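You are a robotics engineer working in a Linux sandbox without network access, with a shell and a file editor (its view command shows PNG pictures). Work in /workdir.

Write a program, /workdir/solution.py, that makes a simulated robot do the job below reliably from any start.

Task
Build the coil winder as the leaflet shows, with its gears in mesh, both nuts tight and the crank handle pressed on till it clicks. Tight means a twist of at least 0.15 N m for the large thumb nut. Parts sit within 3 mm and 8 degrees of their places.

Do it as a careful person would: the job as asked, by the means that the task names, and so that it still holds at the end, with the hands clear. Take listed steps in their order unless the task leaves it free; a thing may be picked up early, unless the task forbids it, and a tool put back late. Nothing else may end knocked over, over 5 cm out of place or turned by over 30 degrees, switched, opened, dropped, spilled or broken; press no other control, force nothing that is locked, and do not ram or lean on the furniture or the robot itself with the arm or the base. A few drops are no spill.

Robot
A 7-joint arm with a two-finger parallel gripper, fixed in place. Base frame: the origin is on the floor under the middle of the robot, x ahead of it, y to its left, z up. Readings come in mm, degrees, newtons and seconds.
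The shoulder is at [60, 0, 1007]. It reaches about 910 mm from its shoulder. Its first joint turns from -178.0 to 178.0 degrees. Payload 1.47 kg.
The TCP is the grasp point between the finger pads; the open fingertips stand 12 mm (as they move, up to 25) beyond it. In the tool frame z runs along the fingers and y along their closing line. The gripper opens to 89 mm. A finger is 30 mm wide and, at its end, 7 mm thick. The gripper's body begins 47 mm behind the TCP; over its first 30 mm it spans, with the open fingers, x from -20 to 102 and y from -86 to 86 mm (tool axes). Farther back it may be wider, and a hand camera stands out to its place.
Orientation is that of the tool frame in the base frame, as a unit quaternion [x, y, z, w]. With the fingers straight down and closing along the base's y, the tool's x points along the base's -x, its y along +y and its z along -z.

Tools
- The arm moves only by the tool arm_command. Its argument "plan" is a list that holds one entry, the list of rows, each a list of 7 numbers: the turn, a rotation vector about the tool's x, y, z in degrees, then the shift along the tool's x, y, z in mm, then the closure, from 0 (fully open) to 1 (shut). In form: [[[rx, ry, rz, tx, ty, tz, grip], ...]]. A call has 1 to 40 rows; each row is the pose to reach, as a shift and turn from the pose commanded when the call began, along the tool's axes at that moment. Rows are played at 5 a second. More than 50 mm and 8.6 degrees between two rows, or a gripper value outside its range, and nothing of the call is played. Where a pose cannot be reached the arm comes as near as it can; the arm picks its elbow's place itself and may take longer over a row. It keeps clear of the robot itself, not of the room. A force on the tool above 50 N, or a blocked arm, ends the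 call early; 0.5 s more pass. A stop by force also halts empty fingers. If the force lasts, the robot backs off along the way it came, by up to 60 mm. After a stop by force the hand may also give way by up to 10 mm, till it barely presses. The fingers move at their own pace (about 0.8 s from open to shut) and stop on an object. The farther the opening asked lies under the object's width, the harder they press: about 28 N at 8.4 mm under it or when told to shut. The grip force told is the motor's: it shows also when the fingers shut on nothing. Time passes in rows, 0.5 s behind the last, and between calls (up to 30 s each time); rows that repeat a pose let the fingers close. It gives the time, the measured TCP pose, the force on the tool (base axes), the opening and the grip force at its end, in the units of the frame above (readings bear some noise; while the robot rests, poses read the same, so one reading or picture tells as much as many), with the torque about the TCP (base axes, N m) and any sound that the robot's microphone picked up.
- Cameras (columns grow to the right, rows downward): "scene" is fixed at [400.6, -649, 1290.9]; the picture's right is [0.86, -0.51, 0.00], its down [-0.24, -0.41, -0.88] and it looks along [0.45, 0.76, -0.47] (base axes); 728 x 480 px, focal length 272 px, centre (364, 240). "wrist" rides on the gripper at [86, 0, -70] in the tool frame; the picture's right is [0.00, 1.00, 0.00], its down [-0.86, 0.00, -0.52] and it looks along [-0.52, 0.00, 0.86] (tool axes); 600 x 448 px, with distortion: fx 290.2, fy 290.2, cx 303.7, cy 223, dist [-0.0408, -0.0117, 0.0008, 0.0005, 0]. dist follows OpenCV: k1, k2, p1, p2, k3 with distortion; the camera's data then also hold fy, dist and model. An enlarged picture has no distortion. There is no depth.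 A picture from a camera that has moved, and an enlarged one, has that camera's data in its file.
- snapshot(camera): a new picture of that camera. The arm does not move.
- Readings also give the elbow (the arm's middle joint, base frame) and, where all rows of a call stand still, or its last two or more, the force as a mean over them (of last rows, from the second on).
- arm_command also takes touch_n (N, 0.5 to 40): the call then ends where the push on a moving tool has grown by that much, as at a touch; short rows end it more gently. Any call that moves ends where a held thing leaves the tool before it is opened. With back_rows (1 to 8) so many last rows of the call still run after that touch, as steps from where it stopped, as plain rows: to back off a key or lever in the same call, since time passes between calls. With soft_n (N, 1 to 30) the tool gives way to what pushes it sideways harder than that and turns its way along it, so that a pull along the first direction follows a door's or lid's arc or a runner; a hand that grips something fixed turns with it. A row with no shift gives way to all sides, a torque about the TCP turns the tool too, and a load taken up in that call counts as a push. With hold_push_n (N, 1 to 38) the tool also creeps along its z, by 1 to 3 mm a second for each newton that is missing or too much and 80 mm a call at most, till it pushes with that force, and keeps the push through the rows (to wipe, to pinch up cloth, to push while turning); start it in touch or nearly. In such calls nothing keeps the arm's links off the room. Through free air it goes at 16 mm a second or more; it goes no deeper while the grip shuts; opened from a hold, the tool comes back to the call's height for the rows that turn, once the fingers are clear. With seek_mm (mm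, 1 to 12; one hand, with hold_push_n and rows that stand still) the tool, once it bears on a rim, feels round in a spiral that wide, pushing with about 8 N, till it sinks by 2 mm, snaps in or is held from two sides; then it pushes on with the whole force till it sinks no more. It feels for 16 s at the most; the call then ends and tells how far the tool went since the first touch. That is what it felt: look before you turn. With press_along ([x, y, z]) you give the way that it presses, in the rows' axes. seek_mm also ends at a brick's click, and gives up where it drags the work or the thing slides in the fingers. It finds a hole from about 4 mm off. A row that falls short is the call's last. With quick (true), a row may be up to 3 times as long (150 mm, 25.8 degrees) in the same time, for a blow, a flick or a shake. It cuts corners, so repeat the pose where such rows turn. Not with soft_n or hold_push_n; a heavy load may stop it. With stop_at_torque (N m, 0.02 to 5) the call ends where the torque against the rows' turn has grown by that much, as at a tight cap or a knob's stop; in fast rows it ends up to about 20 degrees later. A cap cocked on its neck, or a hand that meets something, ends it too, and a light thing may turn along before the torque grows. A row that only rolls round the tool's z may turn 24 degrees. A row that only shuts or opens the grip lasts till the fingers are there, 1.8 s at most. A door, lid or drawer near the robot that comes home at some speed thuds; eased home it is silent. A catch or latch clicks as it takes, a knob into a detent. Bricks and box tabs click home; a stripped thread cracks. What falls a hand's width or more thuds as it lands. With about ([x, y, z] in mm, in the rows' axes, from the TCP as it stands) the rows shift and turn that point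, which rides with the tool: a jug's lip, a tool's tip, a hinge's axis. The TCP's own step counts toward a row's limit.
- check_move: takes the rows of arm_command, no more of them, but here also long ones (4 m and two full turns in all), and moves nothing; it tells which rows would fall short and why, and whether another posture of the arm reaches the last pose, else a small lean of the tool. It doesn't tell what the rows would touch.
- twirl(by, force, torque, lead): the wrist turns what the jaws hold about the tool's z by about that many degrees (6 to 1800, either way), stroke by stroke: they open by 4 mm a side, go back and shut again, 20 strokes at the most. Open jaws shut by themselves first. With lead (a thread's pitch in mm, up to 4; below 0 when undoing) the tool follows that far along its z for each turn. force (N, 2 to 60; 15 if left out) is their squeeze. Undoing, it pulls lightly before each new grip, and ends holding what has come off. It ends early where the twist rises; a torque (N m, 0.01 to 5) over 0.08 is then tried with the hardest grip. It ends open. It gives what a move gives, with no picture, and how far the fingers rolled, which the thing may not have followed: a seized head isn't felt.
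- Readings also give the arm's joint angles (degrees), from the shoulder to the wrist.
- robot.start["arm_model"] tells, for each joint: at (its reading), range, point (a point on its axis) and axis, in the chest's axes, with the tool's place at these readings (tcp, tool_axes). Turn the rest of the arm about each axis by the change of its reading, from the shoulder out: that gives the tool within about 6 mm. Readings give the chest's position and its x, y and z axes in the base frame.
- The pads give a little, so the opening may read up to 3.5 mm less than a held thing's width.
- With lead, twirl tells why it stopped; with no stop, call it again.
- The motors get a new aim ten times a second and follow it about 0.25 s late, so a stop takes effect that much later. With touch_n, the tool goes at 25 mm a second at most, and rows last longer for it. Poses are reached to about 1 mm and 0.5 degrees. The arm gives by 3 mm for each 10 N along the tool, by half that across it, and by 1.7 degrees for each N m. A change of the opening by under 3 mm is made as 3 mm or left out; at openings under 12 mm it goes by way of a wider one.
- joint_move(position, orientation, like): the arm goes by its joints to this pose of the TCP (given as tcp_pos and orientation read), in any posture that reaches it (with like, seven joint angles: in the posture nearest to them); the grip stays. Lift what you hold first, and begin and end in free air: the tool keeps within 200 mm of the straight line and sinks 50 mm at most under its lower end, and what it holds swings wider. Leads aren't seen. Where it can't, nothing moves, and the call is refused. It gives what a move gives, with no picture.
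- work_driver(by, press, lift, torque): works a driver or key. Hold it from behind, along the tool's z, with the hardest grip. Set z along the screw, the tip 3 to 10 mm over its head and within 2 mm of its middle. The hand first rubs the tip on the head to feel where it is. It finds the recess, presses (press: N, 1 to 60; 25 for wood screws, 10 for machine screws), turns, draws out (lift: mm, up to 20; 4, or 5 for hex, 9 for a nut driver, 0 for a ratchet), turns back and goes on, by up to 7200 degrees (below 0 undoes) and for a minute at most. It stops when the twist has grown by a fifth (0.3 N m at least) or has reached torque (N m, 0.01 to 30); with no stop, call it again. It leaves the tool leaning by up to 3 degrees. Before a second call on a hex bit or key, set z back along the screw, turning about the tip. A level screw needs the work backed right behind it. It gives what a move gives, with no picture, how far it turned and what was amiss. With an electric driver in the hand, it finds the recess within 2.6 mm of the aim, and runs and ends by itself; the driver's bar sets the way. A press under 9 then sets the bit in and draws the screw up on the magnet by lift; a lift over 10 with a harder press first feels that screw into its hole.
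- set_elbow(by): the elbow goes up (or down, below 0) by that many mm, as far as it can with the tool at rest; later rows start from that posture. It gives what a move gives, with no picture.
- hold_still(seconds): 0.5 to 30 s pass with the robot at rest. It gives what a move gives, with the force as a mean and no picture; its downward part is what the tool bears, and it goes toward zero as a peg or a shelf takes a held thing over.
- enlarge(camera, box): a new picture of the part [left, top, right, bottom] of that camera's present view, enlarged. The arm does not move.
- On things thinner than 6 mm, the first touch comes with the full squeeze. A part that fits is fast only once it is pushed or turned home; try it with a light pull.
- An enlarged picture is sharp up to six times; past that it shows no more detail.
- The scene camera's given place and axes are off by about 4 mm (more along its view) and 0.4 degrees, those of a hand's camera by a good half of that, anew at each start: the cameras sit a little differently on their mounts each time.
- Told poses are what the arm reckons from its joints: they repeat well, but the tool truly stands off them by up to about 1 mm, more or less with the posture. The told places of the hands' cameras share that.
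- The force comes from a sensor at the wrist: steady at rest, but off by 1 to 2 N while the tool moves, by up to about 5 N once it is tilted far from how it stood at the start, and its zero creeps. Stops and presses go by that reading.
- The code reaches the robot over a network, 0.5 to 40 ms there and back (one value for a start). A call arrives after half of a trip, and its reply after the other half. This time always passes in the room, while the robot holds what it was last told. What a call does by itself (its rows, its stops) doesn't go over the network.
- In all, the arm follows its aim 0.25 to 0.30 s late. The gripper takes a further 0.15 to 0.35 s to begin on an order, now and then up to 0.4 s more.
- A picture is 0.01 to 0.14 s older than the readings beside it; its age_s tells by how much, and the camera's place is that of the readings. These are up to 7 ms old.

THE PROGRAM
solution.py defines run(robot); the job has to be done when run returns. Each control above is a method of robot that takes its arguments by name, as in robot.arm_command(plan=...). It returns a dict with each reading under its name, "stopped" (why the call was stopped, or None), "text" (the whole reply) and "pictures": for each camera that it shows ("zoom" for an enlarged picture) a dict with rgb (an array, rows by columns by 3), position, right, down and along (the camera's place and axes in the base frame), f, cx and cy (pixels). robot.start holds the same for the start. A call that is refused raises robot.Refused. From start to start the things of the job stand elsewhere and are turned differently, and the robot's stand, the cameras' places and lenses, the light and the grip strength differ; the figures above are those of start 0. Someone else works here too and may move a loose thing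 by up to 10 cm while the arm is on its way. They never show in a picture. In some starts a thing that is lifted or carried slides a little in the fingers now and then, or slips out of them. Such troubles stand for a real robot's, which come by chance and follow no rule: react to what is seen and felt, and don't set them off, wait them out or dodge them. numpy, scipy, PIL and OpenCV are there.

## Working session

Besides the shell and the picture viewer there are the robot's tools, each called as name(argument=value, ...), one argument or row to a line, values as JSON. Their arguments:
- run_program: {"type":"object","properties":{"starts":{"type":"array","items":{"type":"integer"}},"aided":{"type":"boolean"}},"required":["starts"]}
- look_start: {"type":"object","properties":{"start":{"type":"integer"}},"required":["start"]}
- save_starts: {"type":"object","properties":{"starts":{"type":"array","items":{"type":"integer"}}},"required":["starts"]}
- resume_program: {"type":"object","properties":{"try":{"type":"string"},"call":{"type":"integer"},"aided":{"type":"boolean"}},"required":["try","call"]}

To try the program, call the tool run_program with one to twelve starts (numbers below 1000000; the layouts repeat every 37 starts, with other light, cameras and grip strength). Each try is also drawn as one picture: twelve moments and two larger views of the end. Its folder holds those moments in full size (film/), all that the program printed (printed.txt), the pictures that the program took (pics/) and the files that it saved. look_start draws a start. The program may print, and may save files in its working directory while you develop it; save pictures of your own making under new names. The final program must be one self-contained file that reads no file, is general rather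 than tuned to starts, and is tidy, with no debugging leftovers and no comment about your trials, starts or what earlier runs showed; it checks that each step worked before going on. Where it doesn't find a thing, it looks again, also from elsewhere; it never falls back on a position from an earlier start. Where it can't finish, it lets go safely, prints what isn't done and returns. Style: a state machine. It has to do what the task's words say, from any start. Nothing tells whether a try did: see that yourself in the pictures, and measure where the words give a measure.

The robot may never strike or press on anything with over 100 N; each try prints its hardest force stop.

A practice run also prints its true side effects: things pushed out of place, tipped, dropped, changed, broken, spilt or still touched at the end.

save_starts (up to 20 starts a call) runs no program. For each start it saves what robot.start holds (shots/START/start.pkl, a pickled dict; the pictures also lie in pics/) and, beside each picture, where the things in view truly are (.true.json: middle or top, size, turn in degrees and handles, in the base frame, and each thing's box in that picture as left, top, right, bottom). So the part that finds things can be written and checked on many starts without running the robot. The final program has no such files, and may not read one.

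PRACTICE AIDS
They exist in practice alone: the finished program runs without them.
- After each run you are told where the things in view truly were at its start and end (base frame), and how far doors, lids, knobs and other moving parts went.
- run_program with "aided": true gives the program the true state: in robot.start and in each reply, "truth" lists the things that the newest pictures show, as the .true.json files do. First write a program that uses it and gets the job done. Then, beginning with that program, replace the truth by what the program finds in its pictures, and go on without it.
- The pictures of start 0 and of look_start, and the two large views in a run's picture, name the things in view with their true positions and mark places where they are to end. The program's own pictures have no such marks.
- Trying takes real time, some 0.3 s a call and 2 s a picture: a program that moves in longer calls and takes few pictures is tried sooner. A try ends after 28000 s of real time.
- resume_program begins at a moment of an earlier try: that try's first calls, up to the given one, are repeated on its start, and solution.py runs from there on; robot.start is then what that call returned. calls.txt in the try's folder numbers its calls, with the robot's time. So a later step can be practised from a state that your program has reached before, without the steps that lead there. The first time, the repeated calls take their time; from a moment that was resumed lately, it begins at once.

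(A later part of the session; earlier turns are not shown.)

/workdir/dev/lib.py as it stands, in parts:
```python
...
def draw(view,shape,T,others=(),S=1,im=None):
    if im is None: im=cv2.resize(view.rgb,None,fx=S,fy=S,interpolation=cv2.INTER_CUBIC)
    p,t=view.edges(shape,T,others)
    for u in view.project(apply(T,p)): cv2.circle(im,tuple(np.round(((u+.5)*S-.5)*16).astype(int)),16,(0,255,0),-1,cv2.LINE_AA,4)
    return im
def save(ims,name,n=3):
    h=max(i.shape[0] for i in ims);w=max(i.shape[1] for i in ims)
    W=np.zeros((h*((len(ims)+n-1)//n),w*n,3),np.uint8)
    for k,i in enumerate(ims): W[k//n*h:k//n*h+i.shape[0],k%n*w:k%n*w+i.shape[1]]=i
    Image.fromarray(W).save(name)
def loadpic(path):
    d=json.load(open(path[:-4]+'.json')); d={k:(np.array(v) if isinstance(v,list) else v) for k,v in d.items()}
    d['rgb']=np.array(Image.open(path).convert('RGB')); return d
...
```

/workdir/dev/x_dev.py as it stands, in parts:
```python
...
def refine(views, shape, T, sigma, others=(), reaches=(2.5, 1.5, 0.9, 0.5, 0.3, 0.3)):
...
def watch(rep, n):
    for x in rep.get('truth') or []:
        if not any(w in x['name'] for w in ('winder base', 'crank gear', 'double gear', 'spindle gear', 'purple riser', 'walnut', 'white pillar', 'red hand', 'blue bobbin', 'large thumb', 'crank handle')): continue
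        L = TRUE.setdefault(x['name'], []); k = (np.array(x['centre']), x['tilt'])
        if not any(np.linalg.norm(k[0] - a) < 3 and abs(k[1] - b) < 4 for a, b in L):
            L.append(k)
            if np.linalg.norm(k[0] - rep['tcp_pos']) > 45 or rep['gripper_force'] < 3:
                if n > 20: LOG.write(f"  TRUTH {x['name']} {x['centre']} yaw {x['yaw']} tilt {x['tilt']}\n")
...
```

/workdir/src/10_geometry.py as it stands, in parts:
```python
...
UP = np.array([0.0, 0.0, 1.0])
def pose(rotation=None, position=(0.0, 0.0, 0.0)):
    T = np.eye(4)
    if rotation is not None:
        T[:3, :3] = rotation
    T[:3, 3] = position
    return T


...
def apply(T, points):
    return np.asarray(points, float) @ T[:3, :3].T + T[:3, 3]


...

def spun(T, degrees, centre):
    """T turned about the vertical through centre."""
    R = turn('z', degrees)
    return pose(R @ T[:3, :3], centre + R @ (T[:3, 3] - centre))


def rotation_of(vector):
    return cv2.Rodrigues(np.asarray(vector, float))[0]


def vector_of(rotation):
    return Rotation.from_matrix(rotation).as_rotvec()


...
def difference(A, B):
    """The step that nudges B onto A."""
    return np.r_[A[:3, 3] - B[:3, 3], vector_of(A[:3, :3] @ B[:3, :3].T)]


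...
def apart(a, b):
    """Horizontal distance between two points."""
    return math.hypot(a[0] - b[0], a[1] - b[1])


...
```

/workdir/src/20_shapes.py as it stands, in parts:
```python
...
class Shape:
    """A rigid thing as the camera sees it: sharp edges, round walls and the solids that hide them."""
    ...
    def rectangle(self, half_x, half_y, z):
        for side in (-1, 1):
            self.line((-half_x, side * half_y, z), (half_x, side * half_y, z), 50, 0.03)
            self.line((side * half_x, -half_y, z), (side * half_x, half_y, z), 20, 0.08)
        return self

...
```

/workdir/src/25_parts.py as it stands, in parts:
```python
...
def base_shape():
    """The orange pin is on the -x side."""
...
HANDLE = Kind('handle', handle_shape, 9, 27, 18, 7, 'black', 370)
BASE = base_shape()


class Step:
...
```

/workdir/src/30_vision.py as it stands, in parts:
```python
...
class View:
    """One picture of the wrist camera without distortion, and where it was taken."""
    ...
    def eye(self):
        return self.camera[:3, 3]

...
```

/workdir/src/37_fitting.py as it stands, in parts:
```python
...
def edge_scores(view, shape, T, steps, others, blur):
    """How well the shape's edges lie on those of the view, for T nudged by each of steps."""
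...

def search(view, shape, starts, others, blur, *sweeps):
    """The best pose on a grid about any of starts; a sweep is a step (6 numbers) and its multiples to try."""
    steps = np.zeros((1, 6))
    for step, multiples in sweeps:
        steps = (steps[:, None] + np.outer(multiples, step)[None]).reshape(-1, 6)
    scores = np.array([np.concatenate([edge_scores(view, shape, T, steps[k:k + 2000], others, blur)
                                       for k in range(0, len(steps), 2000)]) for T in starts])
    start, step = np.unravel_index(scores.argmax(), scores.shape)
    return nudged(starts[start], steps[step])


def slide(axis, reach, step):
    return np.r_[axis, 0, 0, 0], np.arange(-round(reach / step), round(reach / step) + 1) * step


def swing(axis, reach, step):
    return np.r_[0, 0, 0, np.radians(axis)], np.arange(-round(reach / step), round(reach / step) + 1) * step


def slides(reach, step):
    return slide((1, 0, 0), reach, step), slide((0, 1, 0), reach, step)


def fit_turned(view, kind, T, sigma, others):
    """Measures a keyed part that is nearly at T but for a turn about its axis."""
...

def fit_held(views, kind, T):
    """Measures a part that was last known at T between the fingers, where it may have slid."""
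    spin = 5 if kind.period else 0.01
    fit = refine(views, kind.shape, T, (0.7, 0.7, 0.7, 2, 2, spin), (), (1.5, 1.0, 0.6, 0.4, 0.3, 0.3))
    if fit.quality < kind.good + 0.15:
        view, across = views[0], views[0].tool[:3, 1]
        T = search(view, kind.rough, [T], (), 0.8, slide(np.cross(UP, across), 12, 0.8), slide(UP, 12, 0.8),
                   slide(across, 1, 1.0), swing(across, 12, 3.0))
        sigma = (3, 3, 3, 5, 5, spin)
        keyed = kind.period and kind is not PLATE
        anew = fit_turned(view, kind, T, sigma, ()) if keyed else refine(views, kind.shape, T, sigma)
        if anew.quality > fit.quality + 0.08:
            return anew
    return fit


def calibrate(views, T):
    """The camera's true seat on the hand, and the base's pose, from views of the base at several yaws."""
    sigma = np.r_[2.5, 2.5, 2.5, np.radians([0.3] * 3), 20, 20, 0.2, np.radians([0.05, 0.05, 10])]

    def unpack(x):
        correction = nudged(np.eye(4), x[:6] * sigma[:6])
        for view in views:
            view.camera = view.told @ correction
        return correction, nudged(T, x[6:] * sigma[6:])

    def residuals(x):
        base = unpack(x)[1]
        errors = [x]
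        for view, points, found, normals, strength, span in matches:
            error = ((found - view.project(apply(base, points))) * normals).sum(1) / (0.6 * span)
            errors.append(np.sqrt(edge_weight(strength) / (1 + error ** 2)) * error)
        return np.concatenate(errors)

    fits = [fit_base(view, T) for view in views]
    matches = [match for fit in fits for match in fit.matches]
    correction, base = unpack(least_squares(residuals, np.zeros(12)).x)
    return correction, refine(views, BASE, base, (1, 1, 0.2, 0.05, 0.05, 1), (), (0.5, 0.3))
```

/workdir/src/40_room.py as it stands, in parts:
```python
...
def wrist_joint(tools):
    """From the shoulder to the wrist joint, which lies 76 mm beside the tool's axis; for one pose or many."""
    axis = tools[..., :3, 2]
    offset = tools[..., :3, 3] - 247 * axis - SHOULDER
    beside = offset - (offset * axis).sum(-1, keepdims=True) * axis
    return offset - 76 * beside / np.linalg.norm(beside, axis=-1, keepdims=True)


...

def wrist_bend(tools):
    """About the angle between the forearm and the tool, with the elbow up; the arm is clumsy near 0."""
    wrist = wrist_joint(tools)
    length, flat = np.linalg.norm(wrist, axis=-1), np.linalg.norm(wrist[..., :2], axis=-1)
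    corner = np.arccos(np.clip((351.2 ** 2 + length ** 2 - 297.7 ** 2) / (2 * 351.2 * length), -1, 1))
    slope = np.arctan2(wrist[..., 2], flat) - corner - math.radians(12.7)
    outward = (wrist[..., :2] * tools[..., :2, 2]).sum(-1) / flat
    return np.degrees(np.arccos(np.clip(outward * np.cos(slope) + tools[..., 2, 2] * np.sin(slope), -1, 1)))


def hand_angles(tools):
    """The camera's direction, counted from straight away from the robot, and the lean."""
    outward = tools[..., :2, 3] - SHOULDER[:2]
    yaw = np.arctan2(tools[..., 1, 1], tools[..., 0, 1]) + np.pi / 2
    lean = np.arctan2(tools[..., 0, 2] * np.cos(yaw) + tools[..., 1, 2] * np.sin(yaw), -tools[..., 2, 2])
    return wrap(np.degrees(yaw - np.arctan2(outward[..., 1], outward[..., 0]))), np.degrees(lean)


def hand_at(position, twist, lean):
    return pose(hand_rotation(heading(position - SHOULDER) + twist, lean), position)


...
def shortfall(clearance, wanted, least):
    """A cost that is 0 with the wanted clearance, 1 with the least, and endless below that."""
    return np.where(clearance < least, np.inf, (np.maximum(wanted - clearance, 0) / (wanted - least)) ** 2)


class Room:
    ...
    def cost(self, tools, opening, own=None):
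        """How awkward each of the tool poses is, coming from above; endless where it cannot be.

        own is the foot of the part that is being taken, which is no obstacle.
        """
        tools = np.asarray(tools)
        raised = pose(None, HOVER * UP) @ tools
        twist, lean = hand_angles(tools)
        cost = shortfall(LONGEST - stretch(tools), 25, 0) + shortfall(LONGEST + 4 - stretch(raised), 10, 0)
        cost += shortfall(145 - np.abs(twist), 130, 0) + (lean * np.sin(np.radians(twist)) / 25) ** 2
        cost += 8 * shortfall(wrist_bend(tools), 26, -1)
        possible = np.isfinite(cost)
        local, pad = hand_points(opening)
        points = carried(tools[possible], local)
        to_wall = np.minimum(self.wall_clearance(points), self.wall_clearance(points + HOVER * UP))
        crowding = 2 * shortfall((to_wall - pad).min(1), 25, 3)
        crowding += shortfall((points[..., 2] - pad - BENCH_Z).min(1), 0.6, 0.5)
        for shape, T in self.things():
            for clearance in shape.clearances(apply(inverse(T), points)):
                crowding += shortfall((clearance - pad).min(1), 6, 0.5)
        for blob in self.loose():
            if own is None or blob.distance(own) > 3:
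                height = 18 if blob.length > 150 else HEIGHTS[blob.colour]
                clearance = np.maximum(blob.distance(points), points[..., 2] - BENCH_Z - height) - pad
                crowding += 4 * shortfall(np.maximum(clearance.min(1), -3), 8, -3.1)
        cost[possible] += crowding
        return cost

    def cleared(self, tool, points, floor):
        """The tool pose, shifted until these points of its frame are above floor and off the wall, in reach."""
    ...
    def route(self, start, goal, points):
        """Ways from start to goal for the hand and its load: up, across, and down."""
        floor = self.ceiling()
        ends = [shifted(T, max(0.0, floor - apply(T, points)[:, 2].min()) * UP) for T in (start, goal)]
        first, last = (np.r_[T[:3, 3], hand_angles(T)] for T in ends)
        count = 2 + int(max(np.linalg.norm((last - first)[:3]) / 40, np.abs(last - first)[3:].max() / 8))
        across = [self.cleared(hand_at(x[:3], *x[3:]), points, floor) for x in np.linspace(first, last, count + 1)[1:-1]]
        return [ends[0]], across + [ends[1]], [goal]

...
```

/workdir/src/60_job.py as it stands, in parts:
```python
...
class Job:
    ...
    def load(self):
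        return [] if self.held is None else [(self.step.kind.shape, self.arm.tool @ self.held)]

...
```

```bash
cd /workdir
python3 - <<'P'
p='src/40_room.py'; s=open(p).read()
old=s[s.index("def wrist_bend"):s.index("def hand_angles")]
new='''def wrist_bend(tools):
    """About how far the tool is bent down or aside from the forearm, with the elbow up; the wrist flips below 0."""
    wrist = wrist_joint(tools)
    length, flat = np.linalg.norm(wrist, axis=-1), np.linalg.norm(wrist[..., :2], axis=-1)
    corner = np.arccos(np.clip((351.2 ** 2 + length ** 2 - 297.7 ** 2) / (2 * 351.2 * length), -1, 1))
    slope = np.arctan2(wrist[..., 2], flat) - corner - math.radians(12.7)
    outward = (wrist[..., :2] * tools[..., :2, 2]).sum(-1) / flat
    aside = np.arccos(np.minimum(np.hypot(outward, tools[..., 2, 2]), 1))
    down = slope + np.pi / 2 - np.arctan2(outward, -tools[..., 2, 2])
    return np.degrees(down * np.cos(aside) + 0.45 * aside)


'''
s=s.replace(old,new)
s=s.replace("cost += 8 * shortfall(wrist_bend(tools), 26, -1)","cost += 6 * shortfall(wrist_bend(tools), 26, 6)")
s=s.replace('''        across = [self.cleared(hand_at(x[:3], *x[3:]), points, floor) for x in np.linspace(first, last, count + 1)[1:-1]]
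''','''        across = []
        for *position, twist, lean in np.linspace(first, last, count + 1)[1:-1]:
            tools = [hand_at(np.array(position), twist, share * lean) for share in np.linspace(1, 0, 11)]
            across.append(self.cleared(next((T for T in tools if wrist_bend(T) > 12), tools[-1]), points, floor))
''')
open(p,'w').write(s)

p='src/37_fitting.py'; s=open(p).read()
s=s.replace('''def search(view, shape, starts, others, blur, *sweeps):''','''def search(views, shape, starts, others, blur, *sweeps):''')
s=s.replace('''np.concatenate([edge_scores(view, shape, T, steps[k:k + 2000], others, blur)
''','''np.concatenate([sum(edge_scores(view, shape, T, steps[k:k + 2000], others, blur) for view in views)
''')
import re
s=re.sub(r"search\(view, ","search([view], ",s)
old=s[s.index("def fit_held"):s.index("def calibrate")]
new='''def fit_held(views, kind, T):
    """Measures a part that was last known at T between the fingers, where it may have slid or turned."""
    spin = 5 if kind.period else 0.01
    fit = refine(views, kind.shape, T, (0.7, 0.7, 0.7, 2, 2, spin), (), (1.5, 1.0, 0.6, 0.4, 0.3, 0.3))
    if fit.quality > kind.good + 0.2:
        return fit
    across, sigma, middle = views[0].tool[:3, 1], (3, 3, 3, 5, 5, spin), apply(T, (0, 0, kind.height / 2))
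    sweeps = slide(np.cross(UP, across), 12, 0.7), slide(UP, 12, 0.7)
    fits = [fit]
    for angle in (0, -7, 7, -14, 14):
        start = swung(T, across, angle, middle)
        fits.append(refine(views, kind.shape, search(views, kind.shape, [start], (), 0.7, *sweeps), sigma))
    if kind.rough is not kind.shape:
        fits.append(fit_turned(views[0], kind, search(views, kind.rough, [T], (), 0.7, *sweeps), sigma, ()))
    best = max(fits, key=lambda f: f.quality)
    return best if best.quality > fit.quality + 0.08 else fit


def fit_outline(view, T, others, reach, turn_reach):
    """Measures the base by its outline, within reach (mm) and turn_reach (degrees) of T."""
    if reach > 20:
        T = search([view], OUTLINE, [T], others, 3.5, *slides(reach, 4.0), swing(UP, turn_reach, 2.5))
        reach, turn_reach = 5, 3
    T = search([view], OUTLINE, [T], others, 1.2, *slides(reach, 1.0), swing(UP, turn_reach, 0.5))
    return refine([view], OUTLINE, T, (2, 2, 0.01, 0.01, 0.01, 1), others, (2.0, 1.5, 1.5))


'''
s=s.replace(old,new); open(p,'w').write(s)

p='src/10_geometry.py'; s=open(p).read()
old=s[s.index("def spun("):s.index("def rotation_of")]
s=s.replace(old,'').replace('''def vector_of(''','''def swung(T, axis, degrees, centre):
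    """T turned about the axis through centre."""
    R = rotation_of(math.radians(degrees) * axis)
    return pose(R @ T[:3, :3], centre + R @ (T[:3, 3] - centre))


def spun(T, degrees, centre):
    return swung(T, UP, degrees, centre)


def vector_of(''')
open(p,'w').write(s)
p='src/25_parts.py'; s=open(p).read()
s=s.replace("BASE = base_shape()\n","BASE = base_shape()\nOUTLINE = Shape().rectangle(105.5, 44.5, 11.5).rectangle(105.5, 44.5, 11.5)\n")
open(p,'w').write(s)
p='dev/x_dev.py'; s=open(p).read()
s=s.replace("if np.linalg.norm(k[0] - rep['tcp_pos']) > 45 or rep['gripper_force'] < 3:","if 'tcp_pos' in rep and (np.linalg.norm(k[0] - rep['tcp_pos']) > 45 or rep['gripper_force'] < 3):")
open(p,'w').write(s)
P
cat > /tmp/b.py <<'P'
exec(open('/workdir/dev/lib.py').read())
# base outline dims from the wide pictures taken during calibration
out=[]
for run in ('023_start1','023_start4','023_start6','023_start8','023_start3','023_start5'):
    st=pickle.load(open(f'/workdir/runs/{run}/states.pkl','rb')); last=st[max(st)]; C=np.array(last['correction'][1])
    B=np.array(dict(last['job'][1])['home'][1])
    best=None
    for j in sorted(glob.glob(f'/workdir/runs/{run}/pics/*_wrist.json'))[:14]:
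        v=View(loadpic(j[:-5]+'.png'),C,89)
        if v.eye[2]<950 and apart(v.eye,B[:3,3])<130: best=v
    if best is None: continue
    f=fit_outline(best,B,[(BASE,B)][:0],6,2); d=difference(f.T,B); print(run,round(f.quality,2),d[:2],np.degrees(d[5]).round(2))
    out.append(draw(best,OUTLINE,B))
save(out[:4],'/tmp/m.png',2)
for q,T in (((7,12,3,143,-2,25),hand_at(np.array([454.7,73.3,758]),0,0)),((46,53,-4,71,4,56),hand_at(np.array([458.6,537.1,769.5]),0,0))): print(q,wrist_bend(T))
P
python3 /tmp/b.py
```

```text
023_start3 0.98 [0.54 0.36] -0.04
023_start5 0.78 [0.19 0.38] -0.0
(7, 12, 3, 143, -2, 25) 24.91517621808133
(46, 53, -4, 71, 4, 56) 56.26630980845264
```

```bash
cd /workdir && wc -l src/*.py dev/*.py && cat src/00_head.py src/10_geometry.py src/20_shapes.py
```

```text
     9 src/00_head.py
    94 src/10_geometry.py
   105 src/20_shapes.py
   187 src/25_parts.py
   154 src/30_vision.py
   125 src/35_finding.py
   128 src/37_fitting.py
   153 src/40_room.py
   142 src/45_grasps.py
   133 src/50_arm.py
   375 src/60_job.py
    17 dev/base.py
    23 dev/kin.py
    23 dev/layouts.py
    32 dev/lib.py
    52 dev/measure.py
    12 dev/mont.py
     5 dev/resume.py
    85 dev/x_dev.py
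     1 dev/x_exp.py
    20 dev/x_noise.py
     1 dev/x_resume.py
    11 dev/x_survey.py
  1887 total
"""Builds the coil winder of the leaflet."""
import functools
import itertools
import math

import cv2
import numpy as np
from scipy.optimize import least_squares
from scipy.spatial.transform import Rotation
# ---------------------------------------------------------------- poses (4 x 4, mm)

UP = np.array([0.0, 0.0, 1.0])


def pose(rotation=None, position=(0.0, 0.0, 0.0)):
    T = np.eye(4)
    if rotation is not None:
        T[:3, :3] = rotation
    T[:3, 3] = position
    return T


def turn(axis, degrees):
    """Rotation matrix about 'x', 'y' or 'z'."""
    c, s = math.cos(math.radians(degrees)), math.sin(math.radians(degrees))
    return np.array({'x': [[1, 0, 0], [0, c, -s], [0, s, c]],
                     'y': [[c, 0, s], [0, 1, 0], [-s, 0, c]],
                     'z': [[c, -s, 0], [s, c, 0], [0, 0, 1]]}[axis], float)


def upright(position, yaw=0.0):
    return pose(turn('z', yaw), position)


def inverse(T):
    return pose(T[:3, :3].T, -T[:3, :3].T @ T[:3, 3])


def apply(T, points):
    return np.asarray(points, float) @ T[:3, :3].T + T[:3, 3]


def shifted(T, offset):
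    """T moved by an offset in the base frame."""
    return pose(T[:3, :3], T[:3, 3] + offset)


def rotation_of(vector):
    return cv2.Rodrigues(np.asarray(vector, float))[0]


def swung(T, axis, degrees, centre):
    """T turned about the axis through centre."""
    R = rotation_of(math.radians(degrees) * axis)
    return pose(R @ T[:3, :3], centre + R @ (T[:3, 3] - centre))


def spun(T, degrees, centre):
    return swung(T, UP, degrees, centre)


def vector_of(rotation):
    return Rotation.from_matrix(rotation).as_rotvec()


def nudged(T, step):
    """T shifted by step[:3] and turned about its origin by step[3:] (radians, base axes)."""
    return pose(rotation_of(step[3:]) @ T[:3, :3], T[:3, 3] + step[:3])


def difference(A, B):
    """The step that nudges B onto A."""
    return np.r_[A[:3, 3] - B[:3, 3], vector_of(A[:3, :3] @ B[:3, :3].T)]


def heading(vector):
    return math.degrees(math.atan2(vector[1], vector[0]))


def direction(degrees):
    return turn('z', degrees)[:, 0]


def yaw_of(T):
    return heading(T[:3, 0])


def tilt_of(T):
    return math.degrees(math.acos(np.clip(T[2, 2], -1.0, 1.0)))


def wrap(degrees, period=360.0):
    return (degrees + period / 2) % period - period / 2


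def apart(a, b):
    """Horizontal distance between two points."""
    return math.hypot(a[0] - b[0], a[1] - b[1])


def hand_rotation(yaw, lean=0.0):
    """Fingers down with the camera towards `yaw`; `lean` swings the fingertips to the camera's side."""
    return turn('z', yaw) @ turn('x', 180) @ turn('y', lean)
# ---------------------------------------------------------------- shapes


class Shape:
    """A rigid thing as the camera sees it: sharp edges, round walls and the solids that hide them."""

    def __init__(self):
        self.points = np.zeros((0, 3))
        self.tangents = np.zeros((0, 3))
        self.walls = []
        self.cylinders = []
        self.boxes = []

    def _add(self, points, tangents):
        self.points = np.r_[self.points, points]
        self.tangents = np.r_[self.tangents, tangents]
        return self

    def ring(self, radius, z, count=40, x=0.0, y=0.0):
        a = np.arange(count) * 2 * np.pi / count
        return self._add(np.c_[x + radius * np.cos(a), y + radius * np.sin(a), np.full(count, z)],
                         np.c_[-np.sin(a), np.cos(a), np.zeros(count)])

    def line(self, start, end, count, margin=0.15):
        start, end = np.array(start, float), np.array(end, float)
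        along = np.linspace(margin, 1 - margin, count)[:, None] if count > 1 else np.array([[0.5]])
        tangent = (end - start) / np.linalg.norm(end - start)
        return self._add(start + along * (end - start), np.tile(tangent, (count, 1)))

    def hexagon(self, across_flats, z, down_to=None):
        """A hexagon with a corner on the x axis, and its upright edges as far as down_to."""
        corners = [direction(60 * k) * across_flats / math.sqrt(3) for k in range(7)]
        for a, b in zip(corners, corners[1:]):
            self.line(a + z * UP, b + z * UP, 8)
            if down_to is not None:
                self.line(a + z * UP, a + down_to * UP, 5)
        return self

    def rectangle(self, half_x, half_y, z):
        for side in (-1, 1):
            self.line((-half_x, side * half_y, z), (half_x, side * half_y, z), 50, 0.03)
            self.line((side * half_x, -half_y, z), (side * half_x, half_y, z), 20, 0.08)
        return self

    def teeth(self, count, first, z, flank):
        """The flanks of a gear with a tooth at the angle `first`; flank lists (radius, half thickness)."""
        for k, side in itertools.product(range(count), (-1, 1)):
            corners = [turn('z', first + 360 * k / count) @ (r, side * half, z) for r, half in flank]
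            for a, b in zip(corners, corners[1:]):
                self.line(a, b, 1)
        return self

    def cylinder(self, radius, z0, z1, x=0.0, y=0.0, outline=True):
        self.cylinders.append((x, y, radius, z0, z1))
        if outline:
            self.walls.append((x, y, radius, z0, z1))
        return self

    def box(self, low, high):
        self.boxes.append((np.array(low, float), np.array(high, float)))
        return self

    def edges(self, eye):
        """Edge points and their tangents, with the outlines of the round walls as seen from eye."""
        points, tangents = [self.points], [self.tangents]
        for x, y, radius, z0, z1 in self.walls:
            distance = math.hypot(eye[0] - x, eye[1] - y)
            if distance < 1.5 * radius:
                continue
            z = np.linspace(z0 + 0.5, z1 - 0.5, 14 if z1 - z0 > 5.5 else 3)
            for side in (-1, 1):
                a = math.atan2(eye[1] - y, eye[0] - x) + side * math.acos(radius / distance)
                rim = [x + radius * math.cos(a), y + radius * math.sin(a)]
                points.append(np.c_[np.tile(rim, (len(z), 1)), z])
                tangents.append(np.tile(UP, (len(z), 1)))
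        return np.concatenate(points), np.concatenate(tangents)

    def hides(self, points, eye, grow):
        """Which points the solids, grown by `grow`, hide from eye (all in the shape's frame)."""
        ray = eye - points
        ray[np.abs(ray) < 1e-9] = 1e-9
        hidden = np.zeros(len(points), bool)
        for x, y, radius, z0, z1 in self.cylinders:
            a, b = (z0 - grow - points[:, 2]) / ray[:, 2], (z1 + grow - points[:, 2]) / ray[:, 2]
            near, far = np.maximum(np.minimum(a, b), 0), np.minimum(np.maximum(a, b), 1)
            offset, flat = points[:, :2] - (x, y), ray[:, :2]
            closest = np.clip(-(offset * flat).sum(1) / (flat * flat).sum(1), near, far)
            miss = np.linalg.norm(offset + closest[:, None] * flat, axis=1)
            hidden |= (near < far) & (miss < radius + grow)
        for low, high in self.boxes:
            a, b = (low - grow - points) / ray, (high + grow - points) / ray
            hidden |= np.maximum(np.minimum(a, b).max(1), 0) < np.minimum(np.maximum(a, b).min(1), 1)
        return hidden

    def clearances(self, points):
        """For each solid, carried down to the ground, how far the points are outside it."""
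        def outside(beside, above):
            return np.hypot(np.maximum(beside, 0), np.maximum(above, 0)) + np.minimum(np.maximum(beside, above), 0)

        x, y, z = np.moveaxis(points, -1, 0)
        for centre_x, centre_y, radius, _, top in self.cylinders:
            yield outside(np.hypot(x - centre_x, y - centre_y) - radius, z - top)
        for low, high in self.boxes:
            yield outside(np.maximum(np.maximum(low[0] - x, x - high[0]), np.maximum(low[1] - y, y - high[1])),
                          z - high[2])
```

```bash
cd /workdir && cat src/25_parts.py src/30_vision.py
```

```text
# ---------------------------------------------------------------- the kit (mm; origins at the middle of the foot)

BENCH_Z = 730.0
BENCH_DEPTH = 345.0  # from the leaflets' feet to the front edge
LEAFLET_TOP = 1000.0
AXLE = 38.43  # from one gear pin to the next
STUD = 88.1  # from the middle of the base to a stud
CRANK = 20.0  # from the middle of the wheel to its pin
BIG_FLANK = ((23.6, 1.66), (25.0, 1.66), (26.5, 1.22), (28.0, 0.6))
SMALL_FLANK = ((10.2, 1.6), (11.0, 1.7), (12.3, 1.45), (13.6, 0.6))


def base_shape():
    """The orange pin is on the -x side."""
    shape = Shape().box((-106, -45, 0), (106, 45, 12))
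    for x in (-AXLE, 0.0, AXLE):
        shape.ring(14.2, 12, 48, x).ring(6.9, 13, 24, x).cylinder(3, 13, 45, x)
        shape.ring(3, 44.8, 16, x).ring(2, 45.8, 16, x)
    for x in (-STUD, STUD):
        shape.ring(3, 12, 16, x).cylinder(3, 12, 44, x).cylinder(2.6, 44, 50.5, x, outline=False)
        shape.ring(2, 50.7, 24, x)
    return shape


def gear_shape(teeth, z, keyed):
    """A gear's upper face, with a tooth (big gears) or a gap (small ones) on the x axis.

    Without keyed, only what looks the same however it is turned.
    """
    flank, root = (BIG_FLANK, 23.5) if teeth == 26 else (SMALL_FLANK, 9.5)
    shape = Shape().cylinder(flank[-1][0], z - 10, z, outline=False)
    if not keyed:
        return shape.ring(root, z, 60).ring(flank[-1][0] - 0.6, z, 30)
    if teeth == 26:
        for k in range(6):
            shape.ring(3.5, z, 14, *(16 * direction(60 * k)[:2]))
    return shape.teeth(teeth, 0 if teeth == 26 else 15, z, flank)


def shaft_gear_shape(teeth, shoulder, keyed=True):
    top = shoulder + 12
    shape = gear_shape(teeth, 10, keyed).cylinder(8, 10, shoulder - 0.5).cylinder(6, shoulder, top, outline=False)
    shape.ring(8, 10).ring(8, shoulder - 0.6).ring(3.08, top, 32)
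    return shape.hexagon(12.08, top, shoulder) if keyed else shape.ring(6.4, top, 24)


def double_gear_shape(keyed=True):
    return gear_shape(26, 22, keyed).ring(3.08, 22, 32).cylinder(13.7, 0, 12, outline=False)


def riser_shape():
    return Shape().ring(7.6, 12).ring(3.55, 12, 24).ring(8, 11.55).ring(8, 0).cylinder(8, 0, 11.6)


def pillar_shape():
    return Shape().ring(8.6, 26, 48).ring(9, 25.6, 48).ring(3.2, 25.6, 24).ring(9, 0.4).cylinder(9, 0, 25.6)


def nut_shape():
    shape = Shape().ring(10.9, 13, 48).ring(3.6, 13, 24).ring(11.45, 12.5).ring(11.45, 3.3)
    return shape.cylinder(11.45, 3.2, 12.6).cylinder(9, 0, 3.2, outline=False)


def plate_shape():
    shape = Shape().box((-102, -18, 0), (102, 18, 6)).rectangle(102, 18, 6).ring(3.55, 6, 24)
    for side in (-1, 1):
        shape.ring(8.55, 6, 40, side * AXLE).ring(3.55, 6, 24, side * STUD)
    return shape


def wheel_shape(keyed=True):
    shape = Shape().ring(28, 12, 60).ring(29, 11, 60).ring(29, 0.3, 60).cylinder(29, 0, 11)
    shape.cylinder(28, 11, 12, outline=False)
    if not keyed:
        return shape.ring(6.6, 12, 24)
    return shape.hexagon(12.45, 12).ring(2, 26, 20, CRANK).ring(3, 12, 16, CRANK).cylinder(3, 12, 25, CRANK)


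def bobbin_shape(keyed=True):
    shape = Shape().cylinder(12, 3, 29).ring(12, 3)
    for z in (0, 29):
        shape.ring(19, z, 48).ring(19, z + 3, 48).cylinder(19, z, z + 3)
    return shape.hexagon(12.45, 32) if keyed else shape.ring(6.6, 32, 24)


def handle_shape():
    shape = Shape().cylinder(8, 0, 16).cylinder(9, 18, 23.8).cylinder(7.8, 16, 18, outline=False)
    return shape.cylinder(5.9, 23.8, 26.9, outline=False).ring(8, 0).ring(8, 16).ring(9, 23.8).ring(6, 26.9)


class Kind:
    """A sort of part.

    The fingers take it across `width`, with their tips `floor` above its foot. From above it makes
    a patch of this `colour` and `area`. It looks the same after a turn by `period` (0 if round).
    """

    def __init__(self, name, build, radius, height, width, floor, colour, area, period=0):
        self.name, self.radius, self.height, self.width, self.floor = name, radius, height, width, floor
        self.colour, self.area, self.period = colour, area, period
        self.shape = build()
        self.rough = build(keyed=False) if period and name != 'plate' else self.shape
        self.opening = round(width + 14)
        self.good = 0.35 if colour == 'black' else 0.5
        if name == 'plate':
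            self.hull = np.array(list(itertools.product((-102, 102), (-18, 18), (0, height))), float)
            self.spots = [((x, 0, height), 36) for x in (-63, 63)]
        else:
            self.hull = np.array([radius * direction(a) + z * UP for a in range(0, 360, 45) for z in (0, height)])
            self.spots = [((0, 0, height / 2), math.hypot(radius, height / 2) + 3)]


ORANGE = Kind('orange gear', functools.partial(shaft_gear_shape, 26, 32.5), 28, 44.5, 16, 15, 'orange', 2650, 180)
TEAL = Kind('teal gear', double_gear_shape, 28, 22, 55.7, 11.5, 'teal', 2650, 180)
YELLOW = Kind('yellow gear', functools.partial(shaft_gear_shape, 12, 20.5), 13.7, 32.5, 16, 12, 'yellow', 800, 60)
RISER = Kind('riser', riser_shape, 8, 12, 16, 2, 'purple', 270)
PILLAR = Kind('pillar', pillar_shape, 9, 26, 18, 8, 'white', 290)
PLATE = Kind('plate', plate_shape, 104, 6, 36, -1, 'orange', 7700, 180)
NUT = Kind('nut', nut_shape, 11.5, 13, 23, 3, 'yellow', 530)
WHEEL = Kind('wheel', wheel_shape, 29, 26, 58, 2, 'red', 2950, 360)
BOBBIN = Kind('bobbin', bobbin_shape, 19, 32, 38, 2, 'blue', 1400, 60)
HANDLE = Kind('handle', handle_shape, 9, 27, 18, 7, 'black', 370)
BASE = base_shape()
OUTLINE = Shape().rectangle(105.5, 44.5, 11.5).rectangle(105.5, 44.5, 11.5)


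class Step:
    """A part and its place: x along the base, the height of its seat and of the tip that it goes over.

    mate is the step whose part it has to be turned to suit.
    """

    def __init__(self, name, kind, x, seat, tip, mate=None):
        self.name, self.kind, self.x, self.seat, self.tip, self.mate = name, kind, x, seat, tip, mate


CRANK_GEAR = Step('the orange gear on its pin', ORANGE, -AXLE, 13, 45.8)
DOUBLE_GEAR = Step('the teal gear on the middle pin', TEAL, 0, 13, 45.8, CRANK_GEAR)
SPINDLE_GEAR = Step('the yellow gear on the riser', YELLOW, AXLE, 25, 45.8, DOUBLE_GEAR)
HAND_WHEEL = Step('the wheel on the orange gear', WHEEL, -AXLE, 45.5, 57.5, CRANK_GEAR)
STEPS = [
    CRANK_GEAR,
    Step('the riser on the yellow pin', RISER, AXLE, 13, 45.8),
    DOUBLE_GEAR,
    SPINDLE_GEAR,
    Step('the pillar at the orange end', PILLAR, -STUD, 12, 50.7),
    Step('the pillar at the yellow end', PILLAR, STUD, 12, 50.7),
    Step('the top plate', PLATE, 0, 38, 57.5),
    Step('the nut at the orange end', NUT, -STUD, 44, 50.7),
    Step('the nut at the yellow end', NUT, STUD, 44, 50.7),
    HAND_WHEEL,
    Step('the bobbin on the yellow gear', BOBBIN, AXLE, 45.5, 57.5, SPINDLE_GEAR),
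    Step('the handle on the wheel', HANDLE, -AXLE, 57.5, 71.5, HAND_WHEEL),
]

# ---------------------------------------------------------------- the hand

FULL_OPENING = 88.8


def tip_reach(opening):
    """How far the fingertips stand beyond the TCP."""
    return 24.9 - 54 + math.sqrt(54 ** 2 - (opening / 2 - 10) ** 2)


@functools.lru_cache(maxsize=None)
def finger_shape(opening):
    shape, tip, half = Shape(), tip_reach(opening), opening / 2
    for width, thickness, start, end in ((15, 7, 0, 20), (15, 14, 20, 40), (18, 30, 40, 56), (20, 46, 56, 100)):
        shape.box((-width, half, tip - end), (width, half + thickness, tip - start))
        shape.box((-width, -half - thickness, tip - end), (width, -half, tip - start))
    return shape.box((-35, -70, -110), (35, 70, -50))


@functools.lru_cache(maxsize=None)
def hand_points(opening):
    """Points on the hand's surface, and the room to leave about each."""
    tip, half = tip_reach(max(opening - 14, 0)), opening / 2
    fingers, body = [], []
    for side in (-1, 1):
        for back, thickness, width in ((0, 7, 15), (10, 7, 15), (20, 9, 15), (30, 14, 15), (42, 24, 18), (56, 38, 20)):
            fingers += itertools.product(np.linspace(-width, width, 5), (side * half, side * (half + thickness)),
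                                         [tip - back])
        body += itertools.product((-20, 20), (0, side * (half + 42)), (-47, -77))
        body += itertools.product((40, 70, 102), (0, side * 25, side * 50), (-47, -100))
    body += [48 * direction(a) - back * UP for a in range(0, 360, 45) for back in (100, 150, 200, 250, 300)]
    return np.array(fingers + body, float), np.r_[np.zeros(len(fingers)), np.full(len(body), 7.0)]
# ---------------------------------------------------------------- measuring in pictures

MOUNT = pose(turn('y', -31.12) @ turn('z', 90), (85.7, 0.0, -70.8))  # the wrist camera in the tool frame


def told_pose(picture):
    axes = Rotation.from_matrix(np.c_[picture['right'], picture['down'], picture['along']])
    return pose(axes.as_matrix(), picture['position'])


class View:
    """One picture of the wrist camera without distortion, and where it was taken."""

    def __init__(self, picture, correction, opening):
        self.f, self.cx, self.cy = picture['f'], picture['cx'] - 0.5, picture['cy'] - 0.5
        self.rgb = picture['rgb']
        if picture.get('dist') is not None:
            matrix = np.array([[self.f, 0, self.cx], [0, picture['fy'], self.cy], [0, 0, 1]])
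            self.rgb = cv2.undistort(self.rgb, matrix, np.array(picture['dist'], float))
        self.height, self.width = self.rgb.shape[:2]
        self.told = told_pose(picture)
        self.tool = self.told @ inverse(MOUNT)
        self.camera = self.told @ correction
        self.opening = opening
        self._smooth = {}

    @property
    def eye(self):
        return self.camera[:3, 3]

    def smooth(self, sigma):
        if sigma not in self._smooth:
            self._smooth[sigma] = cv2.GaussianBlur(self.rgb.astype(np.float32), (0, 0), sigma)
        return self._smooth[sigma]

    def project(self, points):
        local = apply(inverse(self.camera), points)
        return local[..., :2] / np.maximum(local[..., 2:], 1e-3) * self.f + (self.cx, self.cy)

    def inside(self, pixels, border=3):
        return ((pixels >= border) & (pixels < (self.width - 1 - border, self.height - 1 - border))).all(-1)

    def on_level(self, pixels, z):
        """Where the rays through these pixels meet the height z."""
        pixels = np.asarray(pixels, float)
        rays = np.concatenate([(pixels - (self.cx, self.cy)) / self.f, np.ones(pixels.shape[:-1] + (1,))], -1)
        rays = rays @ self.camera[:3, :3].T
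        return self.eye + rays * ((z - self.eye[2]) / np.minimum(rays[..., 2:], -1e-3))

    def pixels_per_mm(self, point):
        return self.f / max(apply(inverse(self.camera), point)[2], 1.0)

    def sample(self, pixels, sigma):
        """Colours at pixels, an array of shape (a, b, 2)."""
        return cv2.remap(self.smooth(sigma), pixels.astype(np.float32), None, cv2.INTER_LINEAR,
                         borderMode=cv2.BORDER_REPLICATE)

    def unhidden(self, points, others):
        """Which points are hidden neither by the fingers nor by others, a list of (shape, pose)."""
        free = np.ones(len(points), bool)
        for shape, T in [(finger_shape(self.opening), self.tool)] + list(others):
            back = inverse(T)
            free &= ~shape.hides(apply(back, points), apply(back, self.eye), 0.7)
        return free

    def edges(self, shape, T, others):
        """The shape's visible edge points and tangents, in its own frame."""
        eye = apply(inverse(T), self.eye)
        points, tangents = shape.edges(eye)
        world = apply(T, points)
        seen = self.inside(self.project(world)) & ~shape.hides(points, eye, -0.12)
        seen &= self.unhidden(world, others)
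        return points[seen], tangents[seen]

    def normals(self, world, tangents):
        """Pixels of edge points, and the directions across the edges there."""
        pixels = self.project(world)
        along = self.project(world + 0.05 * tangents) - pixels
        along /= np.linalg.norm(along, axis=-1, keepdims=True) + 1e-12
        return pixels, np.stack([-along[..., 1], along[..., 0]], -1)


def contrast(before, after):
    """Size of a colour step, counted for more in the dark."""
    level = (before + after).mean(-1) / 2
    return np.linalg.norm(after - before, axis=-1) / np.sqrt((level + 25) / 150)


def find_edges(view, pixels, normals, reach):
    """For each point the offset along its normal to the most likely edge, and that edge's contrast."""
    step = max(0.5, reach / 14)
    offsets = np.arange(-round(reach / step) - 2, round(reach / step) + 3) * step
    line = pixels[:, None] + offsets[None, :, None] * normals[:, None]
    sideways = np.c_[normals[:, 1], -normals[:, 0]][:, None] * 1.2
    sigma = 0.7 if step < 0.9 else 1.3
    colours = sum(view.sample(line + k * sideways, sigma) for k in (-1, 0, 1)) / 3
    slope = np.linalg.norm(colours[:, 2:] - colours[:, :-2], axis=-1)
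    strength = contrast(colours[:, :-2], colours[:, 2:]) / (2 * min(step, 1.0))
    peak = (slope[:, 1:-1] >= slope[:, :-2]) & (slope[:, 1:-1] > slope[:, 2:])
    merit = peak * np.minimum(strength[:, 1:-1], 22.0) * np.exp(-(offsets[2:-2] / reach) ** 2)
    rows, best = np.arange(len(pixels)), merit.argmax(1)
    a, b, c = (slope[rows, best + k] for k in range(3))
    fine = np.clip((a - c) / (2 * np.minimum(a - 2 * b + c, -1e-6)), -0.5, 0.5)
    return offsets[best + 2] + fine * step, strength[rows, best + 1] * peak[rows, best]


def edge_weight(strength):
    return np.clip((strength - 3.0) / 12.0, 0.0, 1.0)


class Fit:
    """A shape's pose as measured; quality is the share of its visible edges found in place."""

    def __init__(self, T, quality=0.0, matches=()):
        self.T, self.quality, self.matches = T, quality, matches


def refine(views, shape, T, sigma, others=(), reaches=(2.5, 1.5, 0.9, 0.5, 0.3, 0.3)):
    """Pulls the shape's edges onto those of the views.

    sigma is how far the pose may be from T (mm along x, y, z, then degrees about them);
    reaches is how far edges are sought in each round (mm).
    """
    prior, stiffness = T, 1 / np.r_[sigma[:3], np.radians(sigma[3:])] ** 2
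    for reach in reaches:
        matches = []
        for view in views:
            points, tangents = view.edges(shape, T, others)
            if len(points) >= 8:
                pixels, normals = view.normals(apply(T, points), tangents @ T[:3, :3].T)
                span = max(2.0, reach * view.pixels_per_mm(T[:3, 3]))
                offset, strength = find_edges(view, pixels, normals, span)
                matches.append((view, points, pixels + offset[:, None] * normals, normals, strength, span))
        if not matches:
            return Fit(prior)
        for _ in range(4):
            normal_matrix, pull = np.diag(stiffness), stiffness * difference(prior, T)
            for view, points, found, normals, strength, span in matches:
                world = apply(T, points)
                local = apply(inverse(view.camera), world)
                error = ((found - view.project(world)) * normals).sum(1)
                slope = np.c_[normals, -(normals * local[:, :2]).sum(1) / local[:, 2]]
                slope = (slope * view.f / local[:, 2:]) @ view.camera[:3, :3].T
                jacobian = np.c_[slope, np.cross(world - T[:3, 3], slope)]
                scale = 0.3 * span
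                weight = edge_weight(strength) / (1 + (error / scale) ** 2) ** 2 / (scale ** 2 + 1.0)
                normal_matrix += jacobian.T @ (jacobian * weight[:, None])
                pull += jacobian.T @ (weight * error)
            T = nudged(T, np.linalg.solve(normal_matrix, pull))
    hits = []
    for view, points, found, normals, strength, span in matches:
        error = ((found - view.project(apply(T, points))) * normals).sum(1)
        hits.append((np.abs(error) < 0.5 * span) & (strength > 5.0))
    return Fit(T, float(np.concatenate(hits).mean()), matches)
```

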